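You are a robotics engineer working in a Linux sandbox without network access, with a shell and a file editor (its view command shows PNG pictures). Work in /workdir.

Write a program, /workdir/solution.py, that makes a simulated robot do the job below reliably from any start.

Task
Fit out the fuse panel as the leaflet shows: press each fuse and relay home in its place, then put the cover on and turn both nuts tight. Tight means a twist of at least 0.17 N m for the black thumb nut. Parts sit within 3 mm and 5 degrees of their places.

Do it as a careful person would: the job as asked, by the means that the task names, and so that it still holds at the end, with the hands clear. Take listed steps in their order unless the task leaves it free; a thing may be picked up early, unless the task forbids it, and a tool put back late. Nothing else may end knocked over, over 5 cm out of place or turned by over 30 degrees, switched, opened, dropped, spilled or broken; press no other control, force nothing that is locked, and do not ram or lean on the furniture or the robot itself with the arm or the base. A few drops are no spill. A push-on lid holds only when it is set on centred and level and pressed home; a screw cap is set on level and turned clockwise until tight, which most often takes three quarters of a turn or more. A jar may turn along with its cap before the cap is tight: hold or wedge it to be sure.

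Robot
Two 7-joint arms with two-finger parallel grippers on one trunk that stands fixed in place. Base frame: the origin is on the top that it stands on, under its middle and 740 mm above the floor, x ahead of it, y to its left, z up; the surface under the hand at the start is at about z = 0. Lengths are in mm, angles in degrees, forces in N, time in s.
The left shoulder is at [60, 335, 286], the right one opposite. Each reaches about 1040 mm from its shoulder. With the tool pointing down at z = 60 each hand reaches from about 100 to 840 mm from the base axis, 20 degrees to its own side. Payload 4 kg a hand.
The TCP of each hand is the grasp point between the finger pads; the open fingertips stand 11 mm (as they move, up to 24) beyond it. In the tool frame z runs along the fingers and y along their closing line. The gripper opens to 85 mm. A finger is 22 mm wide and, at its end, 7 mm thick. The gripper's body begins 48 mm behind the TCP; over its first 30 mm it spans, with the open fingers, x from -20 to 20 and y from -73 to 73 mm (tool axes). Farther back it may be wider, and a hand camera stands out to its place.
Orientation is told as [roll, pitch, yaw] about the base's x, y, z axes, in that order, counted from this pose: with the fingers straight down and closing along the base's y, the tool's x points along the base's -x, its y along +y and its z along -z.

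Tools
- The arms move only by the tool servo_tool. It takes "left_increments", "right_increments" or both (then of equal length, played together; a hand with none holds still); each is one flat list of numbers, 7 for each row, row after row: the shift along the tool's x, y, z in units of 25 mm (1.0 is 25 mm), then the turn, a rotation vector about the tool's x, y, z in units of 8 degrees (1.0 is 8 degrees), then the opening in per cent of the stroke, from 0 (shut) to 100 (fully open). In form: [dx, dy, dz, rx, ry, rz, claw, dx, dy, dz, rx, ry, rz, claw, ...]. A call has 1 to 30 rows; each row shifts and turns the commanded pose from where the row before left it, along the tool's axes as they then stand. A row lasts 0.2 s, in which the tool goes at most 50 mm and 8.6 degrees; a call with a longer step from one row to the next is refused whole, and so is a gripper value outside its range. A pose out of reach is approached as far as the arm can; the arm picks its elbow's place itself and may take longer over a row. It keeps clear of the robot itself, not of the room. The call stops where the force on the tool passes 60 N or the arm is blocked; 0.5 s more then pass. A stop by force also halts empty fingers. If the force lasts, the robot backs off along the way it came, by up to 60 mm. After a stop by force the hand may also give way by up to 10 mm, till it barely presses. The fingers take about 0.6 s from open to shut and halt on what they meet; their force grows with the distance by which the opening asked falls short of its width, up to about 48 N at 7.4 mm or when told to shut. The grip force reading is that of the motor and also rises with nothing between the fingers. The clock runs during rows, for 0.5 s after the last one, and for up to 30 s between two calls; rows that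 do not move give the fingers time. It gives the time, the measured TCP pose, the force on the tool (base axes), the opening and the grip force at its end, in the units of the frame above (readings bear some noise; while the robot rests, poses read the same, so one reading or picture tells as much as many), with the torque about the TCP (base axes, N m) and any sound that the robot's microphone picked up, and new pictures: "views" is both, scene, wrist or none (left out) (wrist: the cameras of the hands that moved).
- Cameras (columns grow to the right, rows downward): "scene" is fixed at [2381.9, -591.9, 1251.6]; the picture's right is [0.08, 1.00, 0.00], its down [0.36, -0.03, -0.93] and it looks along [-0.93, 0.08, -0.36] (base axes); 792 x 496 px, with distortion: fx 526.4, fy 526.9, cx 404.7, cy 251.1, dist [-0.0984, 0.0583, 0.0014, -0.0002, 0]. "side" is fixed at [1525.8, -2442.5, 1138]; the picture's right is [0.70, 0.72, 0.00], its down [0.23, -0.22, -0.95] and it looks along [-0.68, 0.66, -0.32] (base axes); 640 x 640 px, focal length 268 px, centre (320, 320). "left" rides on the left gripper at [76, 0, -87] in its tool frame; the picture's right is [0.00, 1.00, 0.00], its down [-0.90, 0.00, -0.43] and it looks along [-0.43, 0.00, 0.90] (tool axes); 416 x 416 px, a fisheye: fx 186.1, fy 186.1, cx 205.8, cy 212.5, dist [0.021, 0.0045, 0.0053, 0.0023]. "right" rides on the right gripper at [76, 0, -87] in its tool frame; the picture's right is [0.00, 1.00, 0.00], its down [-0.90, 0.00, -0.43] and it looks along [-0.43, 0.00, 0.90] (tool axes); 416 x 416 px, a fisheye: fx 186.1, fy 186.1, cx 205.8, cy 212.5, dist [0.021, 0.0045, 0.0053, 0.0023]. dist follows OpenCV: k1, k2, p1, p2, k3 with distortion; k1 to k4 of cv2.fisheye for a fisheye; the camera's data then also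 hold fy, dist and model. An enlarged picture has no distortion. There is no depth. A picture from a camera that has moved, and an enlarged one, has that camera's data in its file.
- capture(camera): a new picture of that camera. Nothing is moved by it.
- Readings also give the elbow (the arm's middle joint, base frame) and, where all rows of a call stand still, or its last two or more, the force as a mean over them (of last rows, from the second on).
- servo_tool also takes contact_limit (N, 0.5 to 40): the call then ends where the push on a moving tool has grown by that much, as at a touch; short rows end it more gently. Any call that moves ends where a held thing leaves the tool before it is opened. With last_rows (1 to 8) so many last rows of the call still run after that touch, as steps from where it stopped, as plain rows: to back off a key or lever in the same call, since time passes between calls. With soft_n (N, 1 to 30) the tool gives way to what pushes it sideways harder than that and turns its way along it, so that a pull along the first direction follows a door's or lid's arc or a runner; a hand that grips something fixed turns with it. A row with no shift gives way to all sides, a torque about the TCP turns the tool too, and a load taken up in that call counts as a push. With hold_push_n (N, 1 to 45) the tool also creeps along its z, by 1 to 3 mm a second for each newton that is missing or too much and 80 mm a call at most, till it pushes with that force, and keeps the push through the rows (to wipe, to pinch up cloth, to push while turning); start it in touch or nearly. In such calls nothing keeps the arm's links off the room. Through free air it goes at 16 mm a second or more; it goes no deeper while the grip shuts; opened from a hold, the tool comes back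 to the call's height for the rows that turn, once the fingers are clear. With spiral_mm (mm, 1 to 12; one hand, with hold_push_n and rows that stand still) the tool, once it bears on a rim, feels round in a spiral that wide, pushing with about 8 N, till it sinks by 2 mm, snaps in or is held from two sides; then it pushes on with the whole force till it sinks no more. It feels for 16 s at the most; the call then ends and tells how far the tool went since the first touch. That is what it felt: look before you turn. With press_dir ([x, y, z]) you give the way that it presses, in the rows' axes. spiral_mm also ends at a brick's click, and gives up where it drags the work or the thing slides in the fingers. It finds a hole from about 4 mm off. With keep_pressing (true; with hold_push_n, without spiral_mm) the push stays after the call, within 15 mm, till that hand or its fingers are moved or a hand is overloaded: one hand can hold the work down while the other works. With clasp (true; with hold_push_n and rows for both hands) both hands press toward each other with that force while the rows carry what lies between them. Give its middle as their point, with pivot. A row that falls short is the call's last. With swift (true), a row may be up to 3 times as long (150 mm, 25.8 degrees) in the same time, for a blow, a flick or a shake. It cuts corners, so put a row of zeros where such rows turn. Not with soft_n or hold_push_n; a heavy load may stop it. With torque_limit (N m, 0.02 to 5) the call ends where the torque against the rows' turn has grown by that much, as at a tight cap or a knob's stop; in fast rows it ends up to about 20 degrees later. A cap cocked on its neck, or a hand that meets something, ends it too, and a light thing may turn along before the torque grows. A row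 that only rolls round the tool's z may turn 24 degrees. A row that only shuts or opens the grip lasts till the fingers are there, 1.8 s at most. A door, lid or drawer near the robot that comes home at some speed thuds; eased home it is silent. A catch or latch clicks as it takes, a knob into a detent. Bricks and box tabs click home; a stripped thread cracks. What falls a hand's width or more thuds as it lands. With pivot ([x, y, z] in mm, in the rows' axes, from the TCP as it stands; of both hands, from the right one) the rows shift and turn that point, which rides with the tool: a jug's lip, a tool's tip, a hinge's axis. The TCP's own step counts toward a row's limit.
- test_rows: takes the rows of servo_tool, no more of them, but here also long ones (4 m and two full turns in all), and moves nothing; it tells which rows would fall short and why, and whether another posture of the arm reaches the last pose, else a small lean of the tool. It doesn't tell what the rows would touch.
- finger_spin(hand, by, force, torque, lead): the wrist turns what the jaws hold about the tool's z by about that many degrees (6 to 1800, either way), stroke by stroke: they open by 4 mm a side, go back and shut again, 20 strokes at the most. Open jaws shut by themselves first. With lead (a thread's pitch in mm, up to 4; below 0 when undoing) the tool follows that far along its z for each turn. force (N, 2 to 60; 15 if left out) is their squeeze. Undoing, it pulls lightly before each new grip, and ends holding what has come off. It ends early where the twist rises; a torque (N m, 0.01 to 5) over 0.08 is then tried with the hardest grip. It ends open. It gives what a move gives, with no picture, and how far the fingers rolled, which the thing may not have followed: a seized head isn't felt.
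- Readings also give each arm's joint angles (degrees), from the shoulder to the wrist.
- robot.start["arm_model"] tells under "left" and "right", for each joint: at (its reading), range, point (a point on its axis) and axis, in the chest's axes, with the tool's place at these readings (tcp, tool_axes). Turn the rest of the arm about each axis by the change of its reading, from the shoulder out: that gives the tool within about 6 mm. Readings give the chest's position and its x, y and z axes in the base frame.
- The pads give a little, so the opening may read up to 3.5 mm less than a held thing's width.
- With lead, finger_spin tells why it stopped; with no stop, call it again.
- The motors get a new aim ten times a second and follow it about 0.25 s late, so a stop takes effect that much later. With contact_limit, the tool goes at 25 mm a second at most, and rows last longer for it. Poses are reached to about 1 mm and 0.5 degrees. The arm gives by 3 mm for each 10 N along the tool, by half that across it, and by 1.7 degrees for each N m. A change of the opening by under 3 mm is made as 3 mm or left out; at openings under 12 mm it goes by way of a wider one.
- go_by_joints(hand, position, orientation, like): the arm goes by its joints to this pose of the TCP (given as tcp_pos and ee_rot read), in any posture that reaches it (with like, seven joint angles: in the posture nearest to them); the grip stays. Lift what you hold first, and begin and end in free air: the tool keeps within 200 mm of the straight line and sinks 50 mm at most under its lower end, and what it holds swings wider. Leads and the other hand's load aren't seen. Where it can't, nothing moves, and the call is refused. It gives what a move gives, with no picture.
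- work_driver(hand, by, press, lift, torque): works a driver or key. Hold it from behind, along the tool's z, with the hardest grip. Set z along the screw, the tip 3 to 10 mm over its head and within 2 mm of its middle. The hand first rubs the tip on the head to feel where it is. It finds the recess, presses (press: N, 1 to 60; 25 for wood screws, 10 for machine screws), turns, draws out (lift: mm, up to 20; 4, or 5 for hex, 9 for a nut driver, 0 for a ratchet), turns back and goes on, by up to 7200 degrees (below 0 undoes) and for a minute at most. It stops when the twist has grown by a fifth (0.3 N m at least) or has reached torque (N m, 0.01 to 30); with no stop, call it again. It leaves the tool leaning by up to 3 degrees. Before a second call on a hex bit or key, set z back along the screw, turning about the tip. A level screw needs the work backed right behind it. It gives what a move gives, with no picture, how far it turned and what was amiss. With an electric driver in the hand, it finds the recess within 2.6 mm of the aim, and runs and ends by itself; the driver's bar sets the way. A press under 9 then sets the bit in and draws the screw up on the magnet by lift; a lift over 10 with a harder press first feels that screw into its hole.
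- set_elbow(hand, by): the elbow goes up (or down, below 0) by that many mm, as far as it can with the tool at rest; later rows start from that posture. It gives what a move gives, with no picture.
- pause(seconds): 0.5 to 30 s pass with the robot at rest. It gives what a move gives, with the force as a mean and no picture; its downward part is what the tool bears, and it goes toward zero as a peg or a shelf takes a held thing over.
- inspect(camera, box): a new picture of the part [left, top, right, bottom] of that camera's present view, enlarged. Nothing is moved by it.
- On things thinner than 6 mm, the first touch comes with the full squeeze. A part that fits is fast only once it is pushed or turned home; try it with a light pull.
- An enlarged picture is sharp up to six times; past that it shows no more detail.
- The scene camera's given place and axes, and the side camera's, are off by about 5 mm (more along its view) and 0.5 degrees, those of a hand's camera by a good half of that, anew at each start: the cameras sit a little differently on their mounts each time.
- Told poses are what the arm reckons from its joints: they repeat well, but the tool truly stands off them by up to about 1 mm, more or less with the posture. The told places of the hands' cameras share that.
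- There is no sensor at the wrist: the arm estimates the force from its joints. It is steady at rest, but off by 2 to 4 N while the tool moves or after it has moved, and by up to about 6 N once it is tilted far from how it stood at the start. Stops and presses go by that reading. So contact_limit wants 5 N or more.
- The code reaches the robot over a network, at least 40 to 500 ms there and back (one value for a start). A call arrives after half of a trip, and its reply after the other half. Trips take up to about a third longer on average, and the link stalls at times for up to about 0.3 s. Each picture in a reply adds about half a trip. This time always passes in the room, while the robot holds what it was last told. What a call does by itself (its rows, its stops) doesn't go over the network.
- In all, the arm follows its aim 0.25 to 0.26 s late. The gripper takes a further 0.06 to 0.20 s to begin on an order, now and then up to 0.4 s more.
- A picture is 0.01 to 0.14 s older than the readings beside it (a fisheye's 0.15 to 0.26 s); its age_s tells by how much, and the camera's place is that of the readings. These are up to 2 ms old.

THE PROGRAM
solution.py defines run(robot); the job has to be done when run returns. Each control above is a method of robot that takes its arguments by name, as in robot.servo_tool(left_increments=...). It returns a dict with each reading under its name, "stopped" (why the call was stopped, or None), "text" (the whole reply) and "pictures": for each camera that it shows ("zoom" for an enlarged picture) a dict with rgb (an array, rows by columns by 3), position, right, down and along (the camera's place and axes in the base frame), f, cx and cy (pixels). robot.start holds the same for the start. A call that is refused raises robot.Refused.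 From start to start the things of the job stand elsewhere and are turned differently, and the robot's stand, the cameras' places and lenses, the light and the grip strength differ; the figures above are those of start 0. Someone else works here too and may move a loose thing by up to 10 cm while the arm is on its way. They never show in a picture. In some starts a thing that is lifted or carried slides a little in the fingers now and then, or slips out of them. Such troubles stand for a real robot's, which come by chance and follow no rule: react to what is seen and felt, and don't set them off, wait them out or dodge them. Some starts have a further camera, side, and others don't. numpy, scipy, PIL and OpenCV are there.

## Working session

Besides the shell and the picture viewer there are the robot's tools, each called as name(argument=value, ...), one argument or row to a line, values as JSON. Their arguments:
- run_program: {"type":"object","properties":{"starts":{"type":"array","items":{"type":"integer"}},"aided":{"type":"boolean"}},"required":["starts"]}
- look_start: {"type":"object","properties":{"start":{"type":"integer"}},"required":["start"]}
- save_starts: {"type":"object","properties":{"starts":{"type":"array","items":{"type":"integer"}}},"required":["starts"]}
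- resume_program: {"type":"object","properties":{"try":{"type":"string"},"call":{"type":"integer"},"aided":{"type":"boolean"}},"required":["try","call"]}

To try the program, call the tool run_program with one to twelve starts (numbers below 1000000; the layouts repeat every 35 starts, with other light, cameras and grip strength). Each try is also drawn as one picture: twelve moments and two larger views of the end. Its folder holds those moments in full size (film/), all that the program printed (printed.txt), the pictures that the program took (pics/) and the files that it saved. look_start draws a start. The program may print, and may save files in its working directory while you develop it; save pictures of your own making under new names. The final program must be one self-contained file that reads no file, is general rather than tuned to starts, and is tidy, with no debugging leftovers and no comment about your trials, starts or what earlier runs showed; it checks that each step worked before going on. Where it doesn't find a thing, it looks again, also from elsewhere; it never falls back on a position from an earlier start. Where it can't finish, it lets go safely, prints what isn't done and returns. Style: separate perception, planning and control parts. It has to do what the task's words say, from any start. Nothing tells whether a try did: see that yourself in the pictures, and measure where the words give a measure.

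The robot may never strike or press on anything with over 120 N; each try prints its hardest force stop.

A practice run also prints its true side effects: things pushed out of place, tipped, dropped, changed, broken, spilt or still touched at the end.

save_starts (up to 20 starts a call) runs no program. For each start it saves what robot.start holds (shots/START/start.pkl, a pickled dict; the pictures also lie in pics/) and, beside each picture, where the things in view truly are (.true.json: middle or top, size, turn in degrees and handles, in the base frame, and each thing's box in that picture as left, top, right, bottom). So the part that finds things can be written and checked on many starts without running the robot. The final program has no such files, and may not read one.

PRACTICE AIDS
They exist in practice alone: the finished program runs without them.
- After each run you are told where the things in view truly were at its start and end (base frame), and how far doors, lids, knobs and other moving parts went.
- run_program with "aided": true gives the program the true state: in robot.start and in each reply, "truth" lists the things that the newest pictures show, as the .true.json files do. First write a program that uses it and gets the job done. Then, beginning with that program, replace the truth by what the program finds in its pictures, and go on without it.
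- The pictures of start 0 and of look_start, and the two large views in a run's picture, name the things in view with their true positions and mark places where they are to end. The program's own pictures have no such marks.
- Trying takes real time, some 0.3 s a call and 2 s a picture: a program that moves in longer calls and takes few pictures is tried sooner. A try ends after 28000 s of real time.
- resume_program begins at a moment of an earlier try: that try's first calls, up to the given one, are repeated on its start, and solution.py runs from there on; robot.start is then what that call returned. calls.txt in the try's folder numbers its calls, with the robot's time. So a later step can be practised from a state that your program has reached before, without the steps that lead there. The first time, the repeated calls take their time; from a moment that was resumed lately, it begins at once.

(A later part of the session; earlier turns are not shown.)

```bash
cd /workdir && cat dev/src/d_plan.py
```

```text
# ======================================================================================
# Planning: reach, clearance, viewpoints and grasps
# ======================================================================================

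FULL_OPENING = 85.0
CAMERA = np.array([76.0, 0.0, -87.0])
NOTHING = np.zeros((0, 4, 4))
WRIST = np.array([0.0, 0.0, -310.0])
PALM = np.array([box(22, 76, (-115, -62)), box(46, 50, (-350, -65)), box((-66, 0), 28, (-185, -100)),
                 box((0, 110), 25, (-150, -80))])
FINGER = np.array([box(11, (0, 7), (-38, 0)), box(7.5, (0, 11), (-22, -6)), box(8, (0, 13.5), (-42, -22)),
                   box(20, (0, 36), (-62, -41)), box(20, (0, 45), (-85, -62))])


def fingertip(opening):
    """How far the fingertips stand beyond the TCP; they swing on links."""
    return np.sqrt(57.15**2 - (np.asarray(opening) / 2 - 5.4) ** 2) - 32.85


def hand_boxes(T, opening):
    """The hand as a row of boxes, for each of a stack of tool poses."""
    opening = np.broadcast_to(opening, len(T))
    finger = pose(np.outer(opening / 2, Y) + np.outer(fingertip(opening), Z))[:, None] @ FINGER
    return np.concatenate([T[:, None] @ PALM, T[:, None] @ finger, T[:, None] @ spins(2)[1] @ finger], 1)


class Chain:
    """The joints of one arm."""

    def __init__(self, model, chest):
        self.rest = np.array(model["at"], float)
        self.low, self.high = np.array(model["range"], float).T
        self.points = place(chest, model["point"])
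        self.axes = unit(np.array(model["axis"], float) @ chest[:3, :3].T)
        self.tool = chest @ pose(model["tcp"], rotation(rotvec(np.transpose(model["tool_axes"]))))
        self.shoulder = self.points[1]

    def forward(self, joints):
        """The tool's pose, and a point and the direction of each joint's axis."""
        R, p, points, axes = np.eye(3), np.zeros(3), [], []
        for point, axis, own in zip(self.points, self.axes, turn(self.axes, joints - self.rest)):
            points.append(R @ point + p)
            axes.append(R @ axis)
            R = R @ own
            p = points[-1] - R @ point
        return pose(p, R) @ self.tool, np.array(points), np.array(axes)

    def solve(self, joints, goal, aside=0 * Z, offset=0.0):
        """The joint angles near the given ones that reach the goal, with the elbow at an offset along aside."""
        for _ in range(12):
            tool, points, axes = self.forward(joints)
            error = np.r_[difference(goal, tool) * [1, 1, 1, 5, 5, 5], offset - (points[3] - self.shoulder) @ aside]
            if length(error) < 0.5:
                return joints
            elbow = np.radians(np.cross(axes, points[3] - points)) @ aside * (np.arange(7) < 3)
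            J = np.vstack([np.radians(np.cross(axes, tool[:3, 3] - points)).T, 5 * axes.T, elbow])
            step = J.T @ np.linalg.solve(J @ J.T + 0.05 * np.eye(7), error)
            joints = joints + step / max(length(step) / 40, 1)
        return None

    def follow(self, joints, path):
        """The joint angles along a path, or None if it leads out of reach."""
        track = []
        for goal in path:
            joints = self.solve(joints, goal)
            if joints is None or self.room(joints).min() < 0:
                return None
            track.append(joints)
        return track

    def postures(self, T):
        """Joint angles that reach the pose; first those with the elbow up and room to move."""
        outward = unit((place(T, WRIST) - self.shoulder) * (X + Y))
        seed = np.array([self.axes[0, 2] * heading(outward), 30, 0, 80, 0, 70, 0])
        tool, _, axes = self.forward(seed)
        seed[6] = difference(T, tool)[3:] @ axes[6]
        found = []
        for offset in (0, 70, 140, 210, -70, -140):
            joints = self.solve(seed, T, np.sign(self.shoulder[1]) * np.cross(Z, outward), offset)
            if joints is not None:
                joints = (joints + 180) % 360 - 180
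                if self.room(joints).min() > 4:
                    found.append((np.sum(1 / self.room(joints)) + abs(offset - 10) / 9000, joints))
        return [joints for _, joints in sorted(found, key=lambda option: option[0])]

    def room(self, joints):
        return np.minimum(joints - self.low, self.high - joints)

    def stretch(self, T):
        return length(place(T, WRIST) - self.shoulder)

    def reaches(self, T):
        return (self.stretch(T) > 285) & (self.stretch(T) < 724)

    def body(self, joints, opening, load):
        """Boxes round the arm, the hand and the load, which is given in the tool's frame."""
        tool, points, _ = self.forward(joints)
        links = [pose(a, swing(Z, b - a)) @ box(48, 48, (-30, length(b - a) + 30))
                 for a, b in (points[[1, 3]], points[[3, 5]])]
        return np.vstack([links, hand_boxes(tool[None], opening)[0], tool @ load])


@dataclass
class Scene:
    """What is known of the table."""
    panel: np.ndarray = None
    leaflet: np.ndarray = None
    sighted: list = field(default_factory=list)  # loose things, false sightings among them; best first
    seated: list = field(default_factory=list)

    def wanted(self, kind):
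        return len(kind.seats) - sum(thing.kind is kind for thing in self.seated)

    def loose(self, kind):
        return [thing for thing in self.sighted if thing.kind is kind][:self.wanted(kind)]

    def renew(self, outdated, sighted=()):
        """Forget the sightings that are outdated and add new ones, but none of what is in a seat."""
        taken = np.vstack([self.panel @ STUDS @ pose(18 * Z), *(thing.T[None] for thing in self.seated)])[:, :3, 3]
        self.sighted = distinct([*itertools.filterfalse(outdated, self.sighted),
                                 *(thing for thing in sighted if length(taken - thing.T[:3, 3]).min() > 13)])

    def fixed(self):
        """Boxes round all that stays where it is; the table comes first."""
        boxes = [TABLE[None], TRUNK, *(thing.boxes for thing in self.seated)]
        if self.panel is not None:
            boxes.append(self.panel @ FIXTURES)
        if self.leaflet is not None:
            boxes.append(self.leaflet @ EASEL)
        return np.vstack(boxes)

    def obstacles(self, without=None):
        return np.vstack([self.fixed(), *(thing.boxes for kind in LEAFLET for thing in self.loose(kind)
                                          if thing is not without)])

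    def floor(self, height):
        """Points of the table, and of the fixtures on it below a height, where a loose thing may lie."""
        points = grid(np.arange(0, 1100, 6), np.arange(-440, 400, 6), [0])
        points[:, 2] = floor_under(points, np.vstack([self.panel @ FIXTURES, TRUNK]))
        if self.leaflet is not None:
            x, y, _ = place(inverse(self.leaflet), points).T
            points = points[(y < -10) | (x < -10 - y / 2) | (x > 430 + y / 2)]
        return points[points[:, 2] < height]


def find_way(chain, start, joints, goal, opening, load, obstacles):
    """A free way to the goal, or None: up to a pose, by the joints to a second pose and posture, and down."""
    def free(track):
        return clearance(np.array([chain.body(joints, opening, load) for joints in track]), obstacles, 10).min() >= 10

    for posture in itertools.islice(filter(lambda posture: free([posture]), chain.postures(goal)), 3):
        for height in (0, 100, 150, 220, 345):
            leave, arrive = (at_height(T, max(T[2, 3], height)) for T in (start, goal))
            up, down = chain.follow(joints, line(start, leave)), chain.follow(posture, line(goal, arrive))
            if up and down:
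                count = int(np.abs(down[-1] - up[-1]) @ [0.3, 0.3, 0.1, 0.2, 0.1, 0.1, 0.03]) + 2
                if free([*up, *np.linspace(up[-1], down[-1], count), *down]):
                    return leave, arrive, down[-1]
    return None


def vantages(chain, now, targets, offset, obstacles):
    """Tool poses that give the camera a free view of the targets, from about the offset; best first."""
    target = targets.mean(0)
    outward = unit((target - chain.shoulder) * (X + Y))
    yaw_now = heading(swing(now[:3, 2], -Z) @ -now[:3, 0])
    back, aside, lean, yaw = grid(np.arange(-40, 480, 40), [0, 50, 100], [0, 20, 40, 60], [yaw_now, 0, 90, 180, 270]).T
    R = turn(np.cross(outward, Z), lean) @ turn(Z, yaw) @ DOWN
    eyes = target + offset - np.outer(back, outward) - np.outer(aside, Y)
    T = pose(eyes - R @ CAMERA, R)
    x, y, z = np.einsum("kni,nij->jkn", targets[:, None] - eyes, R)
    usable = np.all((np.abs(x) < 0.5 * z) & (np.abs(y) < z), 0) & chain.reaches(T)
    cost = (np.abs(back) + aside + 0.6 * lean + 0.15 * np.abs((yaw - yaw_now + 180) % 360 - 180)
            + 30 * np.mean((x < -0.3 * z) | (np.abs(y) > 0.8 * z), 0))
    T = T[usable][np.argsort(cost[usable])]
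    return T[clearance(hand_boxes(T, FULL_OPENING), obstacles, 15) >= 15]


@dataclass(eq=False)
class Hold:
    """A thing between the jaws: its kind, its pose in the tool's frame, and the opening that it leaves."""
    kind: Kind
    T: np.ndarray
    width: float

    @property
    def boxes(self):
        return self.T @ self.kind.form.boxes

    @property
    def upright(self):
        """Whether it can go into its seat as it is held."""
        return self.T[..., 2, 2] > (0.95 if self.kind.form in PLUGS else 0.99)

    @property
    def passable(self):
        """Whether its head is free for the other hand."""
        return (np.abs(self.T[..., 0, 2]) > 0.82) & (self.kind.form in PLUGS)


def grasps(thing, chains, obstacles, detour):
    """Ways to pick the thing up, best first: the arm's number, the tool's pose, the opening and the hold.

    detour(number, hold) is the cost of getting from such a hold to the thing's seat.
    """
    flip, lean, skew = grid([-1, 1], [0, -15, 15, -30, 30, -45, 45, -58, 58, -70, 70], range(7)).T
    skew = np.array([0 * Z, 15 * Z, -15 * Z, 30 * Z, -30 * Z, 12 * X, -12 * X])[skew.astype(int)]
    offsets = grid(np.arange(-9, 10, 3), [-1.5, 0, 1.5], [-9, -6, -4, -2, -1, -0.3, 1, 2, 2.7, 3.4, 4.8, 6.5, 9], [7, 3.5, 2])
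    tips, margin = offsets[:, :3], offsets[:, 3]
    corners = place(thing.boxes, cuboid(1, 1, 1)).reshape(-1, 3)
    attitudes, costs = [], []
    for pinch in thing.kind.form.pinches:
        frame = thing.T @ pinch.frame
        middle, across = frame[:3, 3], frame[:3, 1]
        if abs(across[2]) > 0.75:
            continue
        z = turn(across, lean) @ unit(across[2] * across - Z)
        y = np.outer(flip, across)
        for square, twist in zip(np.stack([np.cross(y, z), y, z], -1), skew):
            R = square @ rotation(twist)
            u, _, w = (pinch.contacts @ frame[:3, :3].T @ square).T
            covered = np.mean(np.clip((tips[:, 2:] - w) / 3, 0, 1) * np.clip((12 - np.abs(u - tips[:, :1])) / 3, 0, 1), 1)
            span = max(pinch.width, 2 * np.abs((corners - middle) @ R[:, 1]).max() * twist.any())
            hold = Hold(thing.kind, inverse(pose(middle, square)) @ thing.T, pinch.width)
            cost = (np.where(covered > pinch.share, 10 * (1 - covered), np.inf) + np.abs(tips) @ [0.2, 0.3, 0.1]
                    + (angle_between(R[:, 2], -Z) / 20) ** 2 + length(twist) / 5 + (7 - margin) / 7)
            for number, chain in enumerate(chains):
                if chain.reaches(pose(middle - 15 * R[:, 2], R)):
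                    attitudes.append((number, pose(middle, R), span, hold))
                    costs.append(np.where(span + 2 * margin <= FULL_OPENING, cost + detour(number, hold), np.inf))
    if not attitudes:
        return
    numbers, frames, spans, holds = zip(*attitudes)
    frames, spans, widths = np.array(frames), np.array(spans), np.array([hold.width for hold in holds])
    costs = np.ravel(costs)
    order = np.argsort(costs)[:min(np.isfinite(costs).sum(), 60000)]
    near = obstacles[clearance(obstacles[:, None], pose(thing.T[:3, 3])[None], 350) < 350]
    waiting, given = [], set()
    for first in range(0, len(order), 600):
        batch = order[first:first + 600]
        i, j = np.divmod(batch, len(offsets))
        T = frames[i] @ pose(tips[j] - np.outer(fingertip(widths[i]), Z))
        opening = spans[i] + 2 * margin[j]
        free = np.flatnonzero(clearance(hand_boxes(T, widths[i]), near, 0.7) >= 0.7)
        room = clearance(hand_boxes(shifted(T[free], 2 * Z), opening[free]), np.vstack([near, thing.boxes]), 3)
        waiting += [(costs[batch[k]] + 1.5 * (3 - gap) ** 2, i[k], j[k], T[k], opening[k])
                    for k, gap in zip(free, room) if gap > 0.2]
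        waiting.sort(key=lambda option: option[0], reverse=True)
        while waiting and (waiting[-1][0] <= costs[batch[-1]] or batch[-1] == order[-1]):
            _, i, j, T, opening = waiting.pop()
            if i not in given:
                given.add(i)
                held = shifted(holds[i].T, fingertip(widths[i]) * Z - tips[j] * (X + Z))
                yield numbers[i], T, opening, Hold(thing.kind, held, widths[i])


def set_downs(hold, now, chain, chains, obstacles):
    """Tool poses that lay the held thing on a free spot of the table; best first."""
    form = hold.kind.form
    faces = [Z, -Z] if form in (NUT, COVER) else spins(36 if form is FLASHER else 4)[:, :3, 0]
    down = max(faces @ hold.T[:3, :3].T, key=lambda face: face[2])
    if down[2] < 0.3:
        down = turn(Y, -55) @ Z  # too steep for the hand, so the thing is left to tip over the rest of the way
    lying = spins(12) @ pose(R=turn(X, 180) @ swing(down, Z) @ hold.T[:3, :3])
    height = -place(lying[0] @ form.boxes, cuboid(1, 1, 1))[..., 2].min()
    spots = grid(np.arange(240, 760, 40), np.arange(-320, 160, 20), [height])
    poses = shifted(lying, spots[:, None]).reshape(-1, 4, 4)
    tools = poses @ inverse(hold.T)
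    above = pose(poses[:, :3, 3] + 80 * Z, DOWN)
    cost = (length(tools[:, :3, 3] - now[:3, 3]) + angle_between(tools[:, :3, 0], now[:3, 0]) / 2
            + sum(10 * np.maximum(other.stretch(above) - 640, 0) for other in chains))
    usable = chain.reaches(tools) & (clearance(poses[:, None] @ form.boxes, obstacles[1:], 28) >= 28)
    tools = tools[usable][np.argsort(cost[usable])][:400]
    return tools[clearance(hand_boxes(tools, min(hold.width + 12, FULL_OPENING)), obstacles[1:], 8) >= 8]


def handovers(hold, side, stations):
    """Ways to pass a part on: the giver's pose, the taker's pose and the taker's hold. side: the giver's, in y."""
    form = hold.kind.form
    across = unit(np.cross(Z, hold.T[1, :3]))
    pinch = max(form.pinches, key=lambda pinch: abs(pinch.frame[:3, 1] @ across))
    if form is not FLASHER:
        across = pinch.frame[:3, 1]
    aims = [unit(side * Y - Z), unit(-side * Y - Z)]
    R = Rotation.align_vectors(aims, [hold.T[:3, 2], Z])[0].as_matrix()
    for station in stations:
        giver = pose(station - R @ hold.T[:3, 3], R)
        for y in (across, -across):
            grip = pose((form.hold - fingertip(pinch.width)) * Z, np.c_[np.cross(y, Z), y, Z])
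            yield giver, giver @ hold.T @ grip, Hold(hold.kind, inverse(grip), pinch.width)


def seatings(hold, seat, obstacles):
    """The headings of a seat at which the fingers have room to let go; most room first."""
    seats = seat @ spins(hold.kind.form.ways)
    room = clearance(hand_boxes(shifted(seats @ inverse(hold.T), 4 * Z), hold.width + 4), obstacles, 4)
    room -= np.abs((seats @ inverse(hold.T))[:, 0, 1]) * (hold.kind.form is NUT)
    return seats[np.argsort(-room)[:np.sum(room > 0.5)]]
```

```bash
cd /workdir && cat dev/src/e_arm.py dev/src/f_job.py
```

```text
# ======================================================================================
# Control: one arm with its camera
# ======================================================================================

STIFFNESS = 2.0  # about so many N for each mm that the tool is held back


class Setback(Exception):
    """A step did not go as planned."""


class Arm:
    def __init__(self, robot, side):
        start = robot.start
        self.robot, self.side = robot, side
        self.sign = 1 if side == "left" else -1
        self.chain = Chain(start["arm_model"][side], pose(start["chest position"], np.transpose(start["chest axes"])))
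        self.lens = start["pictures"][side]
        self.mount = np.eye(4)  # the camera's true pose in its told frame
        self.base = np.eye(4)  # takes this arm's told poses to those that both arms agree on
        self.grey = None  # the table's colour in this camera
        self.opening = FULL_OPENING
        self.hold = None
        self.still = True
        self.note(start)
        self.aim = self.T  # the commanded pose, from which rows count

    def note(self, reply):
        R = Rotation.from_euler("xyz", reply[f"{self.side}_ee_rot"], degrees=True).as_matrix() @ DOWN
        self.T = self.base @ pose(reply[f"{self.side}_tcp_pos"], R)
        self.joints = np.array(reply[f"{self.side}_joint angles"], float)
        self.force = np.array(reply[f"{self.side}_force"], float)
        self.torque = np.array(reply[f"{self.side}_wrist_torque"], float)
        self.width = reply[f"{self.side}_grip_width"]
        self.stopped, self.text = reply["stopped"], reply["text"]

    def call(self, control, **arguments):
        """Have the robot do something with this arm, and check that what it holds is still there."""
        try:
            self.note(control(**arguments))
        except self.robot.Refused as refusal:
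            raise Setback(f"the {self.side} arm refused: {refusal}") from refusal
        self.still = False
        if self.stopped:
            self.aim = self.T
        if self.hold and self.width < self.hold.width - 5:
            kind, self.hold, self.aim = self.hold.kind, None, self.T
            raise Setback(f"the {kind.name} slipped from the {self.side} hand")

    @property
    def load(self):
        return self.hold.boxes if self.hold else NOTHING

    @property
    def dazzled(self):
        return self.grey.max() > 235

    def serves(self, seat):
        return self.chain.reaches(shifted(seat, (HOVER + 20) * Z))

    def play(self, path, **options):
        """Take the tool through the poses, one row each. Returns why it was stopped, if it was."""
        for first in range(0, len(path), 30):
            poses = np.array([self.aim, *path[first:first + 30]])
            steps = inverse(poses[:-1]) @ poses[1:]
            rows = np.c_[steps[:, :3, 3] / 25, rotvec(steps[:, :3, :3]) / 8,
                         np.full(len(steps), 100 * self.opening / FULL_OPENING)]
            self.call(self.robot.servo_tool, **{f"{self.side}_increments": rows.ravel().round(5).tolist()}, **options)
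            if self.stopped:
                break
            self.aim = poses[-1]
        return self.stopped

    def confirm(self, goal):
        distance, angle = apart(self.T, goal)
        if self.stopped or distance > 4 or angle > 2:
            self.aim = self.T
            raise Setback(f"the {self.side} arm fell short by {distance:.0f} mm and {angle:.0f} degrees")

    def move(self, goal):
        """Go straight to a pose through free air."""
        self.play(line(self.aim, goal))
        self.confirm(goal)

    def swing_to(self, goal, posture):
        """Go to a pose by the joints."""
        told = inverse(self.base) @ goal
        angles = Rotation.from_matrix(told[:3, :3] @ DOWN).as_euler("xyz", degrees=True)
        self.call(self.robot.go_by_joints, hand=self.side, position=told[:3, 3].tolist(), orientation=angles.tolist(),
                  like=posture.tolist())
        self.confirm(goal)
        self.aim = goal

    def settle(self, goal, points, tolerance=0.45):
        """Bring points of the tool over their places at the goal; the joints move in steps, so it may take some goes."""
        self.move(goal)
        random = np.random.default_rng(0)
        for attempt in range(8):
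            if length((place(goal, points) - place(self.T, points)) * (X + Y)).max() < tolerance * (1 + attempt / 8):
                break
            dither = random.uniform(-0.3, 0.3) * Z
            self.play([nudged(shifted(self.aim, dither), 0.6 * difference(goal, self.T))])

    def feel(self, shift, force, step=2.0):
        """Shift the tool until it is pushed back with the force. Returns whether it was."""
        count = int(length(shift) / step) + 1
        return bool(self.play(shifted(self.aim, np.outer(np.arange(1, count + 1) / count, shift)), contact_limit=force))

    def feel_round(self, width, force):
        """Feel for a hole in a spiral, bearing down, and press into it."""
        self.play([self.aim] * 3, hold_push_n=force, spiral_mm=width, press_dir=(-self.T[2, :3]).tolist())
        self.aim = shifted(self.T, -Z * max(self.force[2], 0) / STIFFNESS)

    def open(self, opening):
        self.hold, self.opening = None, min(float(opening), FULL_OPENING)
        self.play([self.aim])

    def shut(self, hold):
        """Shut the jaws on a thing and check that it is between them."""
        self.open(0)
        if abs(self.width - hold.width + 0.5) > 3:
            raise Setback(f"the {self.side} jaws shut to {self.width:.1f} mm on the {hold.kind.name}")
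        self.hold = hold

    def look(self, target, radius):
        """An enlarged picture of what lies within the radius of the target."""
        def camera_pose(picture):
            axes = np.transpose([picture["right"], picture["down"], picture["along"]])
            return self.base @ pose(picture["position"], rotation(rotvec(axes)))

        if not self.still:
            self.call(self.robot.pause, seconds=0.5)
            self.still = True
        lens = self.lens
        x, y, z = place(inverse(self.T @ pose(CAMERA, turn(Y, -25.5) @ turn(Z, 90)) @ self.mount), target)
        rim = np.clip((np.array([x, y]) + radius * spins(4)[:, :2, 0]) / max(z, 1), -4, 4)
        matrix = np.array([[lens["f"], 0, lens["cx"]], [0, lens["fy"], lens["cy"]], [0, 0, 1]])
        pixels = cv2.fisheye.distortPoints(rim[None], matrix, np.array(lens["dist"], float))[0]
        size = np.array(lens["rgb"].shape[1::-1])
        corners = *np.clip(pixels.min(0), 0, size - 20), *np.clip(pixels.max(0), 20, size)
        picture = self.robot.inspect(camera=self.side, box=[round(v) for v in corners])["pictures"]["zoom"]
        if self.grey is None:
            self.grey = np.percentile(picture["rgb"], 60, axis=(0, 1))
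        return View(picture, camera_pose(picture) @ self.mount, self.grey)


# ======================================================================================
# Control: the steps of the job
# ======================================================================================

SURE = 0.4  # the score from which a sighting is believed
HOVER = 60.0
PARKED = [-8, 14, 0, 86, 0, 80]
ATTEMPTS = 6


class Job:
    def __init__(self, robot):
        self.arms = self.right, self.left = Arm(robot, "right"), Arm(robot, "left")
        self.scene = Scene()
        self.surveys = 0

    def other(self, arm):
        return self.left if arm is self.right else self.right

    # ---- Getting about

    def can_stand(self, arm, T, opening):
        """Whether the arm has a posture for the pose in which it touches nothing."""
        bodies = [arm.chain.body(posture, opening, NOTHING) for posture in arm.chain.postures(T)]
        return bool(bodies) and clearance(np.array(bodies), self.scene.obstacles(), 10).max() >= 10

    def travel(self, arm, goals):
        """Go to the first of the goals to which there is a free way. Returns its number."""
        other = self.other(arm)
        obstacles = np.vstack([self.scene.obstacles(), other.chain.body(other.joints, other.width, other.load)])
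        for number, goal in enumerate(goals[:20]):
            way = find_way(arm.chain, arm.T, arm.joints, goal, max(arm.opening, arm.width), arm.load, obstacles)
            if way:
                leave, arrive, posture = way
                if apart(arm.T, leave)[0] > 1:
                    arm.move(leave)
                arm.swing_to(arrive, posture)
                if apart(arrive, goal)[0] > 1:
                    arm.move(goal)
                return number
        raise Setback(f"no free way for the {arm.side} arm")

    def park(self, arm):
        """Take the arm out of the other's way."""
        homes = [arm.chain.forward(np.r_[PARKED, roll])[0] for roll in (np.clip(arm.joints[6], -120, 120), 0, 90)]
        if apart(arm.T, homes[0])[0] > 20:
            self.travel(arm, homes)

    def use(self, arm):
        self.park(self.other(arm))
        return arm

    # ---- Looking

    def watcher(self, point, swap=False):
        """The arm whose camera is to look at a point: the one on that side, unless it is dazzled."""
        arm = self.left if (point[1] > self.scene.panel[1, 3] + 10) != swap else self.right
        return self.use(min(self.arms, key=lambda arm: arm.grey.max()) if arm.dazzled else arm)

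    def go_to_see(self, arm, targets, offset):
        self.travel(arm, vantages(arm.chain, arm.T, np.atleast_2d(targets), offset, self.scene.obstacles()))
        if not arm.hold and arm.width < FULL_OPENING - 5:
            arm.open(FULL_OPENING)

    def calibrate(self, arm):
        """Find the panel, and from it where this arm's camera sits on its mount."""
        self.use(arm)
        for about in np.array([(530, -60, 0), (640, -60, 0), (420, -60, 0), (530, 50, 0), (530, -170, 0)], float):
            self.go_to_see(arm, about, (-50, 60 * arm.sign, 320))
            panel, score = find_panel(arm.look(about, 210), about)
            if score < 0.3:
                continue
            panel, views = at_height(panel, 0), []
            inward = unit((arm.chain.shoulder - panel[:3, 3]) * (X + Y))
            for yaw, height, back in ((0, 190, 20), (0, 100, 0), (90, 120, 60), (180, 110, 90), (270, 120, 60)):
                spots = panel[:3, 3] + height * Z + np.outer([back, back + 30], inward)
                self.travel(arm, pose(spots, tool_axes(yaw * arm.sign)))
                views.append(arm.look(panel[:3, 3] + SOCKET_HEIGHT * Z, 88))
            mount, panel, misfit = calibrate(views, panel)
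            if misfit < 0.6:
                if self.scene.panel is None:
                    self.scene.panel = panel
                arm.mount, arm.base = mount, self.scene.panel @ inverse(panel)
                arm.T, arm.aim = arm.base @ arm.T, arm.base @ arm.aim
                return
        raise Setback("the fuse panel is not to be seen")

    def find_leaflet(self):
        for swap in (False, True):
            middle = np.array([500, self.scene.panel[1, 3] + 230, 0])
            arm = self.watcher(middle, swap)
            self.go_to_see(arm, middle, (0, -190, 330))
            self.scene.leaflet = find_leaflet([arm.look(middle + x * X, 150) for x in (-220, 0, 200)], self.scene.panel)
            if self.scene.leaflet is not None:
                return

    def scan(self, arm, tiles, offset):
        """Note the small things that lie round the given points, in place of what was thought to be there."""
        scene, sighted = self.scene, []
        floor = scene.floor(30 if self.surveys > 1 else 10)
        self.go_to_see(arm, tiles, offset)
        for tile in tiles:
            view = arm.look(tile, 100)
            points = floor[view.pixels(floor)[2]]
            sighted += [thing for kind in LEAFLET if scene.wanted(kind) and kind.form is not COVER
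                        for thing in spot(view, kind, points)]
        scene.renew(lambda thing: thing.kind.form is not COVER
                    and np.abs(tiles - thing.T[:3, 3])[:, :2].max(1).min() < 65, sighted)

    def look_round(self, point):
        """Search the surroundings of a point, where something may have moved or fallen."""
        point = np.clip(point, (160, -330, 0), (850, 180, 0))
        self.scan(self.watcher(point), point + grid([-70, 70], [-70, 70], [10]), 300 * Z)

    def survey(self):
        """Look the whole table over for the things that are still wanted, each time from elsewhere."""
        scene, covers = self.scene, []
        aside = 70 * min(self.surveys, 1) * turn(Z, 135 * self.surveys) @ X
        self.surveys += 1
        for y, rows in ((70, (20, 160, 300)), (-190, (-110, -250, -380))):
            arm = self.watcher((0, y, 0))
            for columns in ((90, 230), (370, 510), (650, 790, 930)):
                self.scan(arm, grid(columns, rows, [10]), aside + (0, y - rows[1], 290))
            for kind in LEAFLET:
                if kind.form is COVER and scene.wanted(kind):
                    covers += spot_cover(arm.look(np.array([860, y, 30]), 280), kind, scene.floor(1))
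        scene.renew(lambda thing: thing.kind.form is COVER, covers)

    def examine(self, thing, swap):
        """Look at a sighted thing closely, from three sides. Returns it as it is, if it is there."""
        target, radius = thing.T[:3, 3], thing.kind.form.radius + 18
        arm, views = self.watcher(target, swap), []
        for side in spins(3)[:, :3, 0]:
            self.go_to_see(arm, target, (125 + 0.7 * radius) * (Z - 0.45 * side))
            views.append(arm.look(target, radius))
        seen = locate(thing, views)
        self.scene.renew(lambda old: old is thing, [seen] * int(seen.score > SURE))
        return seen if seen in self.scene.sighted else None

    def find(self, kind, passed_over):
        """A loose thing of the kind, measured closely; those passed over come last."""
        def tries(thing):
            return sum(length((thing.T - T)[:3, 3]) < 20 for T in passed_over)

        for _ in range(3):
            for _ in range(self.scene.wanted(kind) + 2):
                if not self.scene.loose(kind):
                    break
                thing = min(self.scene.loose(kind), key=lambda thing: tries(thing) + 9 * (thing.score < SURE))
                if seen := self.examine(thing, swap=tries(thing) % 3 == 2):
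                    return seen
                if thing.score > SURE:
                    self.look_round(thing.T[:3, 3])
            self.survey()
        raise Setback(f"no {kind.name} is to be seen")

    def check_hold(self, arm, slack):
        """Measure how the thing sits between the jaws; if it is not within the slack, it may have slid."""
        kind, T = arm.hold.kind, arm.T @ arm.hold.T
        if kind.form is COVER:
            ear = max(place(T, [(-110, 0, 55), (110, 0, 55)]), key=lambda point: point @ arm.T[:3, 0])
            views = [arm.look(ear, 150), arm.look(ear, 35)]
        else:
            views = [arm.look(T[:3, 3], kind.form.radius + 6)]
        near, far = (refine(kind.form.shape, kind.colour, T, views, spread, arm.T[:3, :3])
                     for spread in (slack, np.maximum(slack, [5, 0, 5, 0, 12, 0])))
        seen, score = far if far[1] > near[1] + 0.1 else near
        if score > 0.2:
            arm.hold.T = inverse(arm.T) @ seen

    # ---- Getting hold of things

    def pick(self, thing, seat):
        def detour(number, hold):
            arm = self.arms[number]
            direct = hold.upright and arm.serves(seat) or hold.passable and self.other(arm).serves(seat)
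            return 8 * (not direct) + np.clip(arm.sign * (self.scene.panel[1, 3] + 10 - thing.T[1, 3]) / 50, 0, 3)

        form = thing.kind.form
        options = grasps(thing, [arm.chain for arm in self.arms], self.scene.obstacles(thing), detour)
        for number, T, opening, hold in itertools.islice(options, 60):
            arm = self.arms[number]
            if self.can_stand(arm, T @ pose(-HOVER * Z), opening):
                break
        else:
            raise Setback(f"the fingers have no room round the {thing.kind.name}")
        self.use(arm).open(max(opening, 40))
        self.travel(arm, [T @ pose(-HOVER * Z)])
        view = arm.look(thing.T[:3, 3], form.radius + 10)
        seen, score = refine(form.shape, thing.kind.colour, thing.T, [view], [1.5, 1.5, 0.1, 0.1, 0.1, 0.5])
        if score > 0.15:
            T = shifted(T, (seen - thing.T)[:3, 3])
        elif not arm.dazzled:
            raise Setback(f"the {thing.kind.name} is no longer where it was")
        depth = fingertip(opening) - place(hold.boxes[0], cuboid(1, 1, 1))[:, 2].min() + 4
        arm.opening = opening
        arm.settle(T @ pose(-depth * Z), fingertip(opening) * Z, tolerance=(opening - hold.width) / 10)
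        if arm.feel(depth * T[:3, 2], 8, step=4) and apart(arm.T, T)[0] > 3.5:
            raise Setback(f"the fingers met something beside the {thing.kind.name}")
        hold.T = shifted(hold.T, (inverse(arm.T) @ T)[:3, 3] * (X + Z))
        arm.shut(hold)
        self.scene.renew(lambda old: old is thing)
        arm.move(shifted(arm.aim, HOVER * Z))
        return arm

    def set_down(self, arm):
        """Lay the held thing on a free spot, from where it can be taken in a better way."""
        hold = arm.hold
        chains = [other.chain for other in self.arms] if hold.kind.form in PLUGS else [self.right.chain]
        spots = set_downs(hold, arm.T, arm.chain, chains, self.scene.obstacles())
        T = spots[self.travel(self.use(arm), shifted(spots, HOVER * Z))]
        arm.feel(-(HOVER + 8) * Z, 6, step=4)
        self.scene.renew(lambda old: False, [Thing(hold.kind, arm.T @ hold.T)])
        arm.open(hold.width + 14)
        arm.move(arm.aim @ pose(-HOVER * Z))

    def hand_over(self, giver, seat):
        """Pass the held part to the other hand, which takes it by its head. Returns whether it could."""
        taker, form = self.other(giver), giver.hold.kind.form
        stations = grid([420, 490], [self.scene.panel[1, 3] - 130], [90, 140])
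        for giving, taking, hold in handovers(giver.hold, giver.sign, stations):
            hovers = shifted(seatings(hold, seat, self.scene.fixed()), HOVER * Z) @ inverse(hold.T)
            if (self.can_stand(giver, giving, giver.width) and self.can_stand(taker, taking, hold.width)
                    and any(self.can_stand(taker, T, hold.width) for T in hovers)):
                break
        else:
            return False
        self.travel(giver, [giving])
        before = giver.hold.T
        self.check_hold(giver, [2, 0.2, 1.5, 3 if form is FLASHER else 0.5, 4, 1])
        square = pose(giver.hold.T[:3, 3], swing(before[:3, 2], giver.hold.T[:3, 2]) @ before[:3, :3])
        taking = giver.T @ square @ inverse(hold.T)
        self.travel(taker, [taking @ pose(-150 * Z)])
        taker.opening = hold.width + 16
        taker.move(taking @ pose(-26 * Z))
        if taker.feel(26 * taking[:3, 2], 9, step=4) and apart(taker.T, taking)[0] > 4:
            raise Setback("the hands met at the hand-over")
        hold.T = inverse(taker.T) @ giver.T @ giver.hold.T
        hold.T[1, 3] = 0
        taker.shut(hold)
        giver.open(giver.hold.width + 12)
        giver.move(giver.aim @ pose(-45 * Z))
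        T = taker.T @ hold.T
        seen, score = refine(form.shape, hold.kind.colour, T, [giver.look(T[:3, 3], 36)],
                             [1.5, 1.5, 1.5, 0.5, 2, 8 if form is FLASHER else 0.5], taker.T[:3, :3])
        if score > SURE and form is FLASHER:
            hold.T[:3, :3] = (inverse(taker.T) @ seen)[:3, :3]
        giver.move(giver.aim @ pose(-90 * Z))
        self.park(giver)
        return True

    def fetch(self, kind, seat, passed_over):
        """Get a thing of the kind into a hand that can take it to the seat. Returns that arm."""
        for _ in range(3):
            thing = self.find(kind, passed_over)
            passed_over.append(thing.T)
            arm = self.pick(thing, seat)
            if arm.hold.upright and arm.serves(seat):
                return arm
            if arm.hold.passable and self.other(arm).serves(seat) and self.hand_over(arm, seat):
                return self.other(arm)
            self.set_down(arm)
        raise Setback(f"no good hold on the {kind.name}")

    # ---- Fitting

    def offer(self, arm, seat):
        """Hold the thing just over its seat, as this hand's camera sees both. Returns the seat as seen."""
        hold, form = arm.hold, arm.hold.kind.form
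        seats = seatings(hold, seat, self.scene.fixed())
        seat = seats[self.travel(arm, shifted(seats, HOVER * Z) @ inverse(hold.T))]
        if form.socket:
            view = arm.look(place(seat, form.socket.corners).mean(0), 30)
            seen, score = refine(form.socket, None, seat, [view], [1.5, 1.5, 0.05, 0.05, 0.05, 0.1])
            if score > SURE:
                seat = shifted(seat, (seen - seat)[:3, 3])
        self.check_hold(arm, [1.5, 0.3, 1.5, 0.5, 2, 0.5])
        arm.settle(shifted(seat, (form.stroke + 3) * Z) @ inverse(hold.T), place(hold.boxes[-1], [X + Z, Z - X]))
        return seat

    def plug_in(self, arm, seat):
        """Press the held fuse or relay home."""
        def proud():
            return (arm.T @ hold.T - seat)[2, 3]

        hold, stroke = arm.hold, arm.hold.kind.form.stroke
        for _ in range(2):
            seat = self.offer(arm, seat)
            arm.feel(-(stroke + 10) * Z, 10)
            if proud() > stroke - 2.5:
                arm.feel_round(4, 12)
            for step in (2.5, 5):
                arm.feel(-45 * Z, 40, step)
                if proud() < (3 if "snap" in arm.text else 0.8):
                    arm.open(hold.width + 5)
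                    arm.move(shifted(arm.T, HOVER * Z))
                    arm.look(seat[:3, 3], 36)
                    return
            arm.move(shifted(arm.T, HOVER * Z))
        raise Setback(f"the {hold.kind.name} did not go home")

    def put_cover(self, arm, seat):
        """Lower the cover with its ears over the studs."""
        def proud():
            return (arm.T @ hold.T - seat)[2, 3]

        hold = arm.hold
        for _ in range(3):
            seat = self.offer(arm, seat)
            arm.feel(-(COVER.stroke + 12) * Z, 8)
            if proud() > 2.5:
                arm.feel_round(3, 12)
                arm.feel(-(COVER.stroke + 12) * Z, 12)
            if proud() < 2.5:
                arm.open(hold.width + 20)
                arm.move(shifted(arm.T, HOVER * Z))
                arm.look(seat[:3, 3], 150)
                return
            arm.move(shifted(arm.T, HOVER * Z))
        raise Setback("the cover did not go over the studs")

    def screw_on(self, arm, seat):
        pass

    def recover(self):
        """Get both hands free and clear after a setback, and see what has changed under them."""
        busy = sorted([arm for arm in self.arms if arm.hold or arm.T[2, 3] < 250], key=lambda arm: bool(arm.hold))
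        trouble = [arm.T[:3, 3] for arm in busy]
        for arm in busy:
            arm.aim = arm.T
            if not arm.hold or self.other(arm).hold:
                arm.open(arm.width + 6)
            arm.move(arm.T @ pose(-(HOVER if arm is busy[-1] else 150) * Z))
            if arm.hold:
                self.set_down(arm)
        if trouble:
            self.look_round(trouble[-1])

    def fit(self, kind, seat):
        """Put a thing of the kind in its seat. Returns whether that worked."""
        put = {COVER: self.put_cover, NUT: self.screw_on}.get(kind.form, self.plug_in)
        passed_over = []
        for attempt in range(ATTEMPTS):
            try:
                if attempt:
                    self.recover()
                put(self.fetch(kind, seat, passed_over), seat)
                self.scene.seated.append(Thing(kind, seat))
                return True
            except Setback as setback:
                print(f"Setback: {setback}.")
        return False

    def prepare(self):
        for arm in self.arms:
            arm.move(at_height(arm.T, 345))
        for arm in self.arms:
            self.calibrate(arm)
        self.find_leaflet()
        self.survey()

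    def work(self):
        for kind in LEAFLET:
            for seat in (self.scene.panel @ kind.seats)[len(kind.seats) - self.scene.wanted(kind):]:
                self.fit(kind, seat)


def run(robot):
    job = Job(robot)
    job.prepare()
    job.work()
```

```bash
cd /workdir && cat dev/src/c_see.py
```

```text
# ======================================================================================
# Perception: pictures, and poses fitted to their edges and colours
# ======================================================================================

# Ranges of hue, saturation and brightness, after the table's grey has been scaled to (1, 1, 1).
COLOURS = {
    "red": ((-15, 8), (0.65, 1), (0.4, 9)),
    "orange": ((17, 40), (0.75, 1), (0.6, 9)),
    "brown": ((12, 24), (0.45, 0.68), (0.35, 1.4)),
    "brass": ((38, 44), (0.55, 1), (0.25, 9)),
    "yellow": ((46, 64), (0.65, 1), (0.6, 9)),
    "green": ((115, 160), (0.55, 1), (0.3, 9)),
    "blue": ((205, 235), (0.6, 1), (0.4, 9)),
    "white": ((-60, 300), (0, 0.12), (1.1, 9)),
    "black": ((-60, 300), (0, 0.2), (0, 0.6)),
    "silver": ((-60, 300), (0, 0.2), (0.5, 9)),
}
EDGE_BINS = 12
FREE = 1e3


class View:
    """One undistorted picture and the pose of the camera that took it."""

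    def __init__(self, picture, T, grey):
        self.image = picture["rgb"].astype(np.float32) / np.float32(grey)
        self.T, self.f = T, picture["f"]
        self.centre = np.array([picture["cx"], picture["cy"]])
        self.size = np.array(self.image.shape[1::-1])
        self.colour_maps = {}

    def project(self, points):
        q = (points - self.T[:3, 3]) @ self.T[:3, :3]
        return q[..., :2] / np.maximum(q[..., 2:], 1) * self.f + self.centre

    def pixels(self, points):
        """Rows and columns of the points, and whether they are in the picture."""
        at = np.rint(self.project(points)).astype(int)
        within = np.clip(at, 0, self.size - 1)
        return within[..., 1], within[..., 0], (at == within).all(-1)

    def rays(self, at):
        xy = (at - self.centre) / self.f
        return xy @ self.T[:3, :2].T + self.T[:3, 2]

    def colour(self, name):
        """How well each pixel matches a named colour, from 0 to 1."""
        if name.startswith("not "):
            return 1 - self.colour(name[4:])
        if name not in self.colour_maps:
            hsv = cv2.cvtColor(cv2.blur(self.image, (3, 3)), cv2.COLOR_RGB2HSV)
            hsv[..., 0] = (hsv[..., 0] + 60) % 360 - 60
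            low, high = np.float32(COLOURS[name]).T
            excess = np.maximum(low - hsv, hsv - high) / np.float32([4, 0.28, 0.25])
            self.colour_maps[name] = np.clip(1 - excess, 0, 1).prod(-1)
        return self.colour_maps[name]

    def share(self, colour, points, size):
        """How much of a patch of the given size round each point has the colour."""
        if not len(points):
            return np.zeros(0)
        pixels = int(size * self.f / length(points.mean(0) - self.T[:3, 3])) + 1
        v, u, inside = self.pixels(points)
        return inside * cv2.blur(self.colour(colour), (pixels, pixels))[v, u]

    @cached_property
    def edges(self):
        """Pixels and normal directions of the sharp edges; soft shadows are left out."""
        def gradient(blur):
            level = np.log(cv2.GaussianBlur(self.image, (0, 0), blur) + 0.3)
            return cv2.Sobel(level, -1, 1, 0, scale=500) + 1j * cv2.Sobel(level, -1, 0, 1, scale=500)

        fine = gradient(1.0)
        fine = np.take_along_axis(fine, np.abs(fine).argmax(-1)[..., None], -1)[..., 0]
        strength = np.abs(fine)
        floor = np.clip(4 * np.percentile(strength, 30), 28, 50)
        found = cv2.Canny(fine.real.astype(np.int16), fine.imag.astype(np.int16), floor, 2 * floor, L2gradient=True)
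        sharp = strength > 1.3 * np.abs(gradient(3.0)).max(-1)
        leading = strength > 0.35 * ndimage.maximum_filter(strength, 1 + 2 * int(np.clip(self.f / 200, 1, 6)))
        rows, columns = np.nonzero((found > 0) & sharp & leading)
        return np.c_[columns, rows], np.angle(fine[rows, columns], deg=True)

    @cached_property
    def nearest_edges(self):
        """For each direction and pixel, the nearest edge pixel that runs about that way."""
        at, normals = self.edges
        nearest = np.full((EDGE_BINS, *self.image.shape[:2], 2), -999, np.int16)
        for i in range(EDGE_BINS):
            chosen = at[np.abs((normals - i * 180 / EDGE_BINS + 90) % 180 - 90) < 19]
            if len(chosen):
                blank = np.ones(self.image.shape[:2], np.uint8)
                blank[chosen[:, 1], chosen[:, 0]] = 0
                _, labels = cv2.distanceTransformWithLabels(blank, cv2.DIST_L2, 5, labelType=cv2.DIST_LABEL_PIXEL)
                nearest[i] = chosen[labels - 1]
        return nearest

    def match(self, shape, poses):
        """Pair the shape's edge points with edges of the picture.

        Returns the points, the normals of the planes in which the camera sees the edges, the
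        offsets from the points to the rays of their partners, and which points are in the picture.
        """
        rows = shape.seen_from(self.T[:3, 3], poses)[0]
        points = place(poses, rows[..., :3])
        sight = points - self.T[:3, 3]
        normals = unit(np.cross(sight, rows[..., 3:] @ np.swapaxes(poses[:, :3, :3], 1, 2)))
        direction = np.arctan2(normals @ self.T[:3, 1], normals @ self.T[:3, 0])
        v, u, inside = self.pixels(points)
        rays = unit(self.rays(self.nearest_edges[np.rint(direction / np.pi * EDGE_BINS).astype(int) % EDGE_BINS, v, u]))
        return points, normals, rays * length(sight)[..., None] - sight, inside


def align(shape, start, views, slack, reaches, axes=np.eye(3), moved=0.0):
    """Draw poses onto the pictures' edges, from up to each reach in turn.

    slack tells how far they are likely to be off: along the three axes, then about them.
    Returns the poses, and how unlikely each has become.
    """
    frame = np.kron(np.eye(2), axes)
    stiffness = frame @ np.diag(1 / np.square(slack)) @ frame.T
    moved = np.broadcast_to(moved, (len(start), 6)) @ frame.T
    poses = nudged(start, moved)
    for reach in reaches:
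        H, g = np.tile(stiffness + 0.02 * np.eye(6), (len(start), 1, 1)), -moved @ stiffness
        for view in views:
            points, normals, offsets, inside = view.match(shape, poses)
            J = np.concatenate([normals, np.radians(np.cross(points - poses[:, None, :3, 3], normals))], -1)
            weights = inside * 60 / shape.samples / reach / (1 + dot(offsets, offsets) / reach**2) ** 2
            weighted = np.swapaxes(J * weights[..., None], 1, 2)
            H += weighted @ J
            g += dot(weighted, dot(offsets, normals)[:, None])
        step = np.linalg.solve(H, g[..., None])[..., 0]
        poses, moved = nudged(poses, step), moved + step
    return poses, dot(moved @ stiffness, moved)


def edge_score(shape, poses, views, tolerance):
    """The share of the shape's edges that the pictures show, for each pose."""
    hits, seen = np.zeros((2, len(poses)))
    for view in views:
        _, _, offsets, inside = view.match(shape, poses)
        hits += np.sum(inside * np.exp(-dot(offsets, offsets) / tolerance**2), 1)
        seen += inside.sum(1)
    return hits / np.maximum(seen, shape.samples)


def colour_score(shape, colour, poses, views):
    """How well the shape's faces have their colours in the pictures, for each pose."""
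    names = [name or colour for name in shape.colours]
    hits, seen = np.zeros((2, len(names), len(poses)))
    for view in views:
        rows = shape.seen_from(view.T[:3, 3], poses)[1]
        v, u, inside = view.pixels(place(poses, rows[..., :3]))
        for i, name in enumerate(names):
            if name != "any":
                mine = inside & (rows[..., 3] == i)
                hits[i] += np.sum(mine * view.colour(name)[v, u], 1)
                seen[i] += mine.sum(1)
    return np.sqrt(np.prod((hits + 0.5) / (seen + 0.5), 0))


def ranked(shape, colour, poses, views, tolerance, keep):
    """The best of the poses and their scores, from 0 to 1; best first."""
    scores = np.concatenate([edge_score(shape, some, views, tolerance) * colour_score(shape, colour, some, views)
                             for some in np.array_split(poses, len(poses) // 500 + 1)])
    sunk = -(poses[:, 2, :3] @ shape.corners.T + poses[:, 2, 3:]).min(1)
    scores *= np.clip(1.3 - sunk / (3 + 5 * tolerance), 0, 1)
    order = np.argsort(-scores)[:keep]
    return poses[order], scores[order]


def best_fit(shape, colour, guesses, views, slack, twins=spins(1), reach=4.0, tolerance=0.6):
    """The pose that explains the pictures best, worked out from rough guesses, and its score."""
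    poses, _ = ranked(shape, colour, guesses, views, reach, 24000 // shape.samples)
    poses, _ = align(shape, poses, views, slack, np.geomspace(reach, tolerance, 8))
    random = np.random.default_rng(0)
    for _ in range(2):
        poses, _ = ranked(shape, colour, poses, views, tolerance, 4)
        steps = random.normal(size=(12, len(poses), 6)) * np.minimum(np.divide(slack, 3), [1, 1, 1, 3, 3, 3])
        poses = np.vstack([*nudged(poses, steps), *(poses[:, None] @ twins)])
        poses, _ = align(shape, poses, views, slack, np.geomspace(3, 0.7, 7) * tolerance)
    poses, scores = ranked(shape, colour, poses, views, tolerance, 1)
    return poses[0], scores[0]


def refine(shape, colour, T, views, slack, axes=np.eye(3), twins=spins(1)):
    """A pose that is known to about the slack, corrected from the pictures, and its score."""
    count = 120 + 12 * len(twins)
    trials = np.random.default_rng(0).normal(size=(count, 6)) * slack * np.linspace(0, 1.5, count)[:, None]
    poses, oddness = align(shape, np.resize(T @ twins, (count, 4, 4)), views, slack, np.geomspace(2, 0.3, 9), axes, trials)
    scores = edge_score(shape, poses, views, 0.5) * colour_score(shape, colour, poses, views)
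    best = np.argmax(scores - 0.004 * oddness)
    return poses[best], scores[best]


LEVEL = [FREE, FREE, 3, 0.3, 0.3, FREE]
LOOSE = [FREE] * 6


def find_panel(view, about):
    """The panel's pose in a wide picture, and its score."""
    guesses = grid(np.arange(-100, 101, 4), np.arange(-60, 61, 4), [-8, 0, 8])
    guesses = pose(about + guesses * (X + Y), turn(Z, guesses[:, 2]))
    return best_fit(PANEL, None, guesses, [view], [FREE, FREE, 8, 0.5, 0.5, FREE], reach=3, tolerance=1.2)


def calibrate(views, panel):
    """From pictures of the panel: the camera's true pose in its told frame, the panel's pose, and the misfit."""
    sightings = []
    for view in views:
        guesses = shifted(panel, grid(np.arange(-15, 16, 2.5), np.arange(-15, 16, 2.5), [0]))
        seen, quality = best_fit(PANEL, None, guesses, [view], [FREE, FREE, 10, 1, 1, 3], reach=2.5)
        points, normals, offsets, inside = (found[0] for found in view.match(PANEL, seen[None]))
        good = inside & (length(offsets) < 0.7) & (quality > 0.4)
        rays = unit(points + offsets - view.T[:3, 3])
        planes = unit(normals - rays * dot(normals, rays)[:, None]) @ view.T[:3, :3]
        sightings.append((view.T, place(inverse(seen), points[good]), planes[good]))

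    def unpack(values):
        return nudged(np.eye(4), values[:6]), pose((*values[6:8], 0), turn(Z, values[8]))

    def misfit(values):
        mount, T = unpack(values)
        errors = [dot(planes, place(inverse(told @ mount) @ T, points)) for told, points, planes in sightings]
        return np.concatenate([*errors, values[:6] / [4, 4, 4, 0.5, 0.5, 0.5]])

    solved = least_squares(misfit, np.r_[np.zeros(6), panel[:2, 3], heading(panel[:3, 0])])
    return (*unpack(solved.x), solved.fun.std() if len(solved.fun) > 800 else np.inf)


def floor_under(points, fixtures):
    """The height of the table, or of the fixture on it, under each point."""
    within = (np.abs(place(inverse(fixtures), points)[..., :2]) < 1).all(-1)
    return np.max(within * (fixtures[:, 2, 3] + fixtures[:, 2, 2])[:, None], axis=0)


def resting_poses(form, points, headings):
    return shifted((spins(headings)[:, None] @ form.rests).reshape(-1, 4, 4), points[:, None]).reshape(-1, 4, 4)


def spot(view, kind, points):
    """Things of a kind that seem to lie at some of the given points of the floor."""
    form = kind.form
    points = points[view.share(kind.colour, points + 1.3 * form.rests[0, :3, 3], 20) > (0.12 if form is NUT else 0.25)]
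    poses = resting_poses(form, points, 1 if form is NUT else 18)
    if form.shape.pins:
        poses = poses[view.share("brass", place(poses, form.boxes[-1, :3, 3]), 10) > 0.08]
    if not len(poses):
        return []
    poses, _ = ranked(form.shape, kind.colour, poses, [view], 4, 400)
    poses, _ = align(form.shape, poses, [view], [FREE, FREE, 1.5, 6, 6, FREE], np.geomspace(4, 1, 7))
    poses, scores = ranked(form.shape, kind.colour, poses, [view], 1, 400)
    return distinct([Thing(kind, T, score) for T, score in zip(poses, scores) if score > 0.1])


def spot_cover(view, kind, points):
    """The cover, if it seems to stand at one of the given points of the table."""
    points = points[view.share(kind.colour, points + COVER.rests[0, :3, 3], 10) > 0.3]
    if not len(points):
        return []
    guesses = resting_poses(COVER, points[::len(points) // 150 + 1], 61)[::2]
    return [Thing(kind, *best_fit(COVER.shape, kind.colour, guesses, [view], LEVEL, reach=10, tolerance=1.5))]


def distinct(things):
    """Of things that lie on each other, only the best scoring; best first."""
    kept = []
    for thing in sorted(things, key=lambda thing: -thing.score):
        if all(length((thing.T - other.T)[:2, 3]) > 20 for other in kept):
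            kept.append(thing)
    return kept


def locate(thing, views):
    """The thing as close pictures from several sides show it: lying level, or else in any attitude."""
    form, colour = thing.kind.form, thing.kind.colour
    foot = thing.T[:3, 3] - min(thing.T[2, 3], form.rests[0, 2, 3]) * Z
    around = foot + grid([-8, 0, 8], [-8, 0, 8], [0])
    if form is COVER:
        return Thing(thing.kind, *best_fit(form.shape, colour, resting_poses(form, around, 90), views, LEVEL, reach=8,
                                           tolerance=1.6))
    level, level_score = best_fit(form.shape, colour, resting_poses(form, around, 18), views, LEVEL)
    cloud = foot + grid(np.arange(-21, 22, 3), np.arange(-21, 22, 3), np.arange(3, 34, 3))
    likely = np.min([view.share(colour, cloud, 20) for view in views], 0) - length(cloud - thing.T[:3, 3]) / 150
    tumbled = pose(np.resize(cloud[np.argsort(-likely)[:30]], (3000, 3)), Rotation.random(3000, 0).as_matrix())
    leans = np.random.default_rng(0).normal(size=(500, 2, 6)) * [3, 3, 4, 20, 20, 20]
    guesses = np.vstack([*nudged(np.array([level, thing.T]), leans), tumbled])
    loose, loose_score = best_fit(form.shape, colour, guesses, views, LOOSE, form.twins)
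    if level_score > loose_score - 0.04:
        return Thing(thing.kind, level, level_score)
    return Thing(thing.kind, loose, loose_score)


def find_leaflet(views, panel):
    """The frame at the near end of the leaflet's foot, which is the first long line left of the panel."""
    rays = [(view.T[:3, 3], view.rays(view.edges[0])) for view in views]
    points = np.vstack([eye - sight * eye[2] / sight[:, 2:] for eye, sight in rays])
    points = points[(points[:, 1] > panel[1, 3] + 125) & (length(points - (500, 200, 0)) < 400)]
    lines = []
    for R in turn(Z, np.arange(-30, 30, 0.5)):
        along, across = np.floor((points @ R)[:, :2] / (4, 3)).T
        row, cell = np.divmod(np.unique(1000 * across + along + 100), 1000)
        ends = np.flatnonzero(np.abs(np.diff(cell, append=1e9)) + 9 * np.diff(row, append=1e9) > 3)
        for first, last in zip(np.r_[0, ends + 1], ends):
            if last - first > 50:
                lines.append((last - first, pose(R @ (4 * (cell[first] - 100), 3 * row[first], 0), R)))
    middles = np.array([place(T, 2 * count * X)[1] for count, T in lines])
    nearest = [line for line, middle in zip(lines, middles) if middle < middles.min() + 25]
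    return max(nearest, key=lambda line: line[0], default=(0, None))[1]
```

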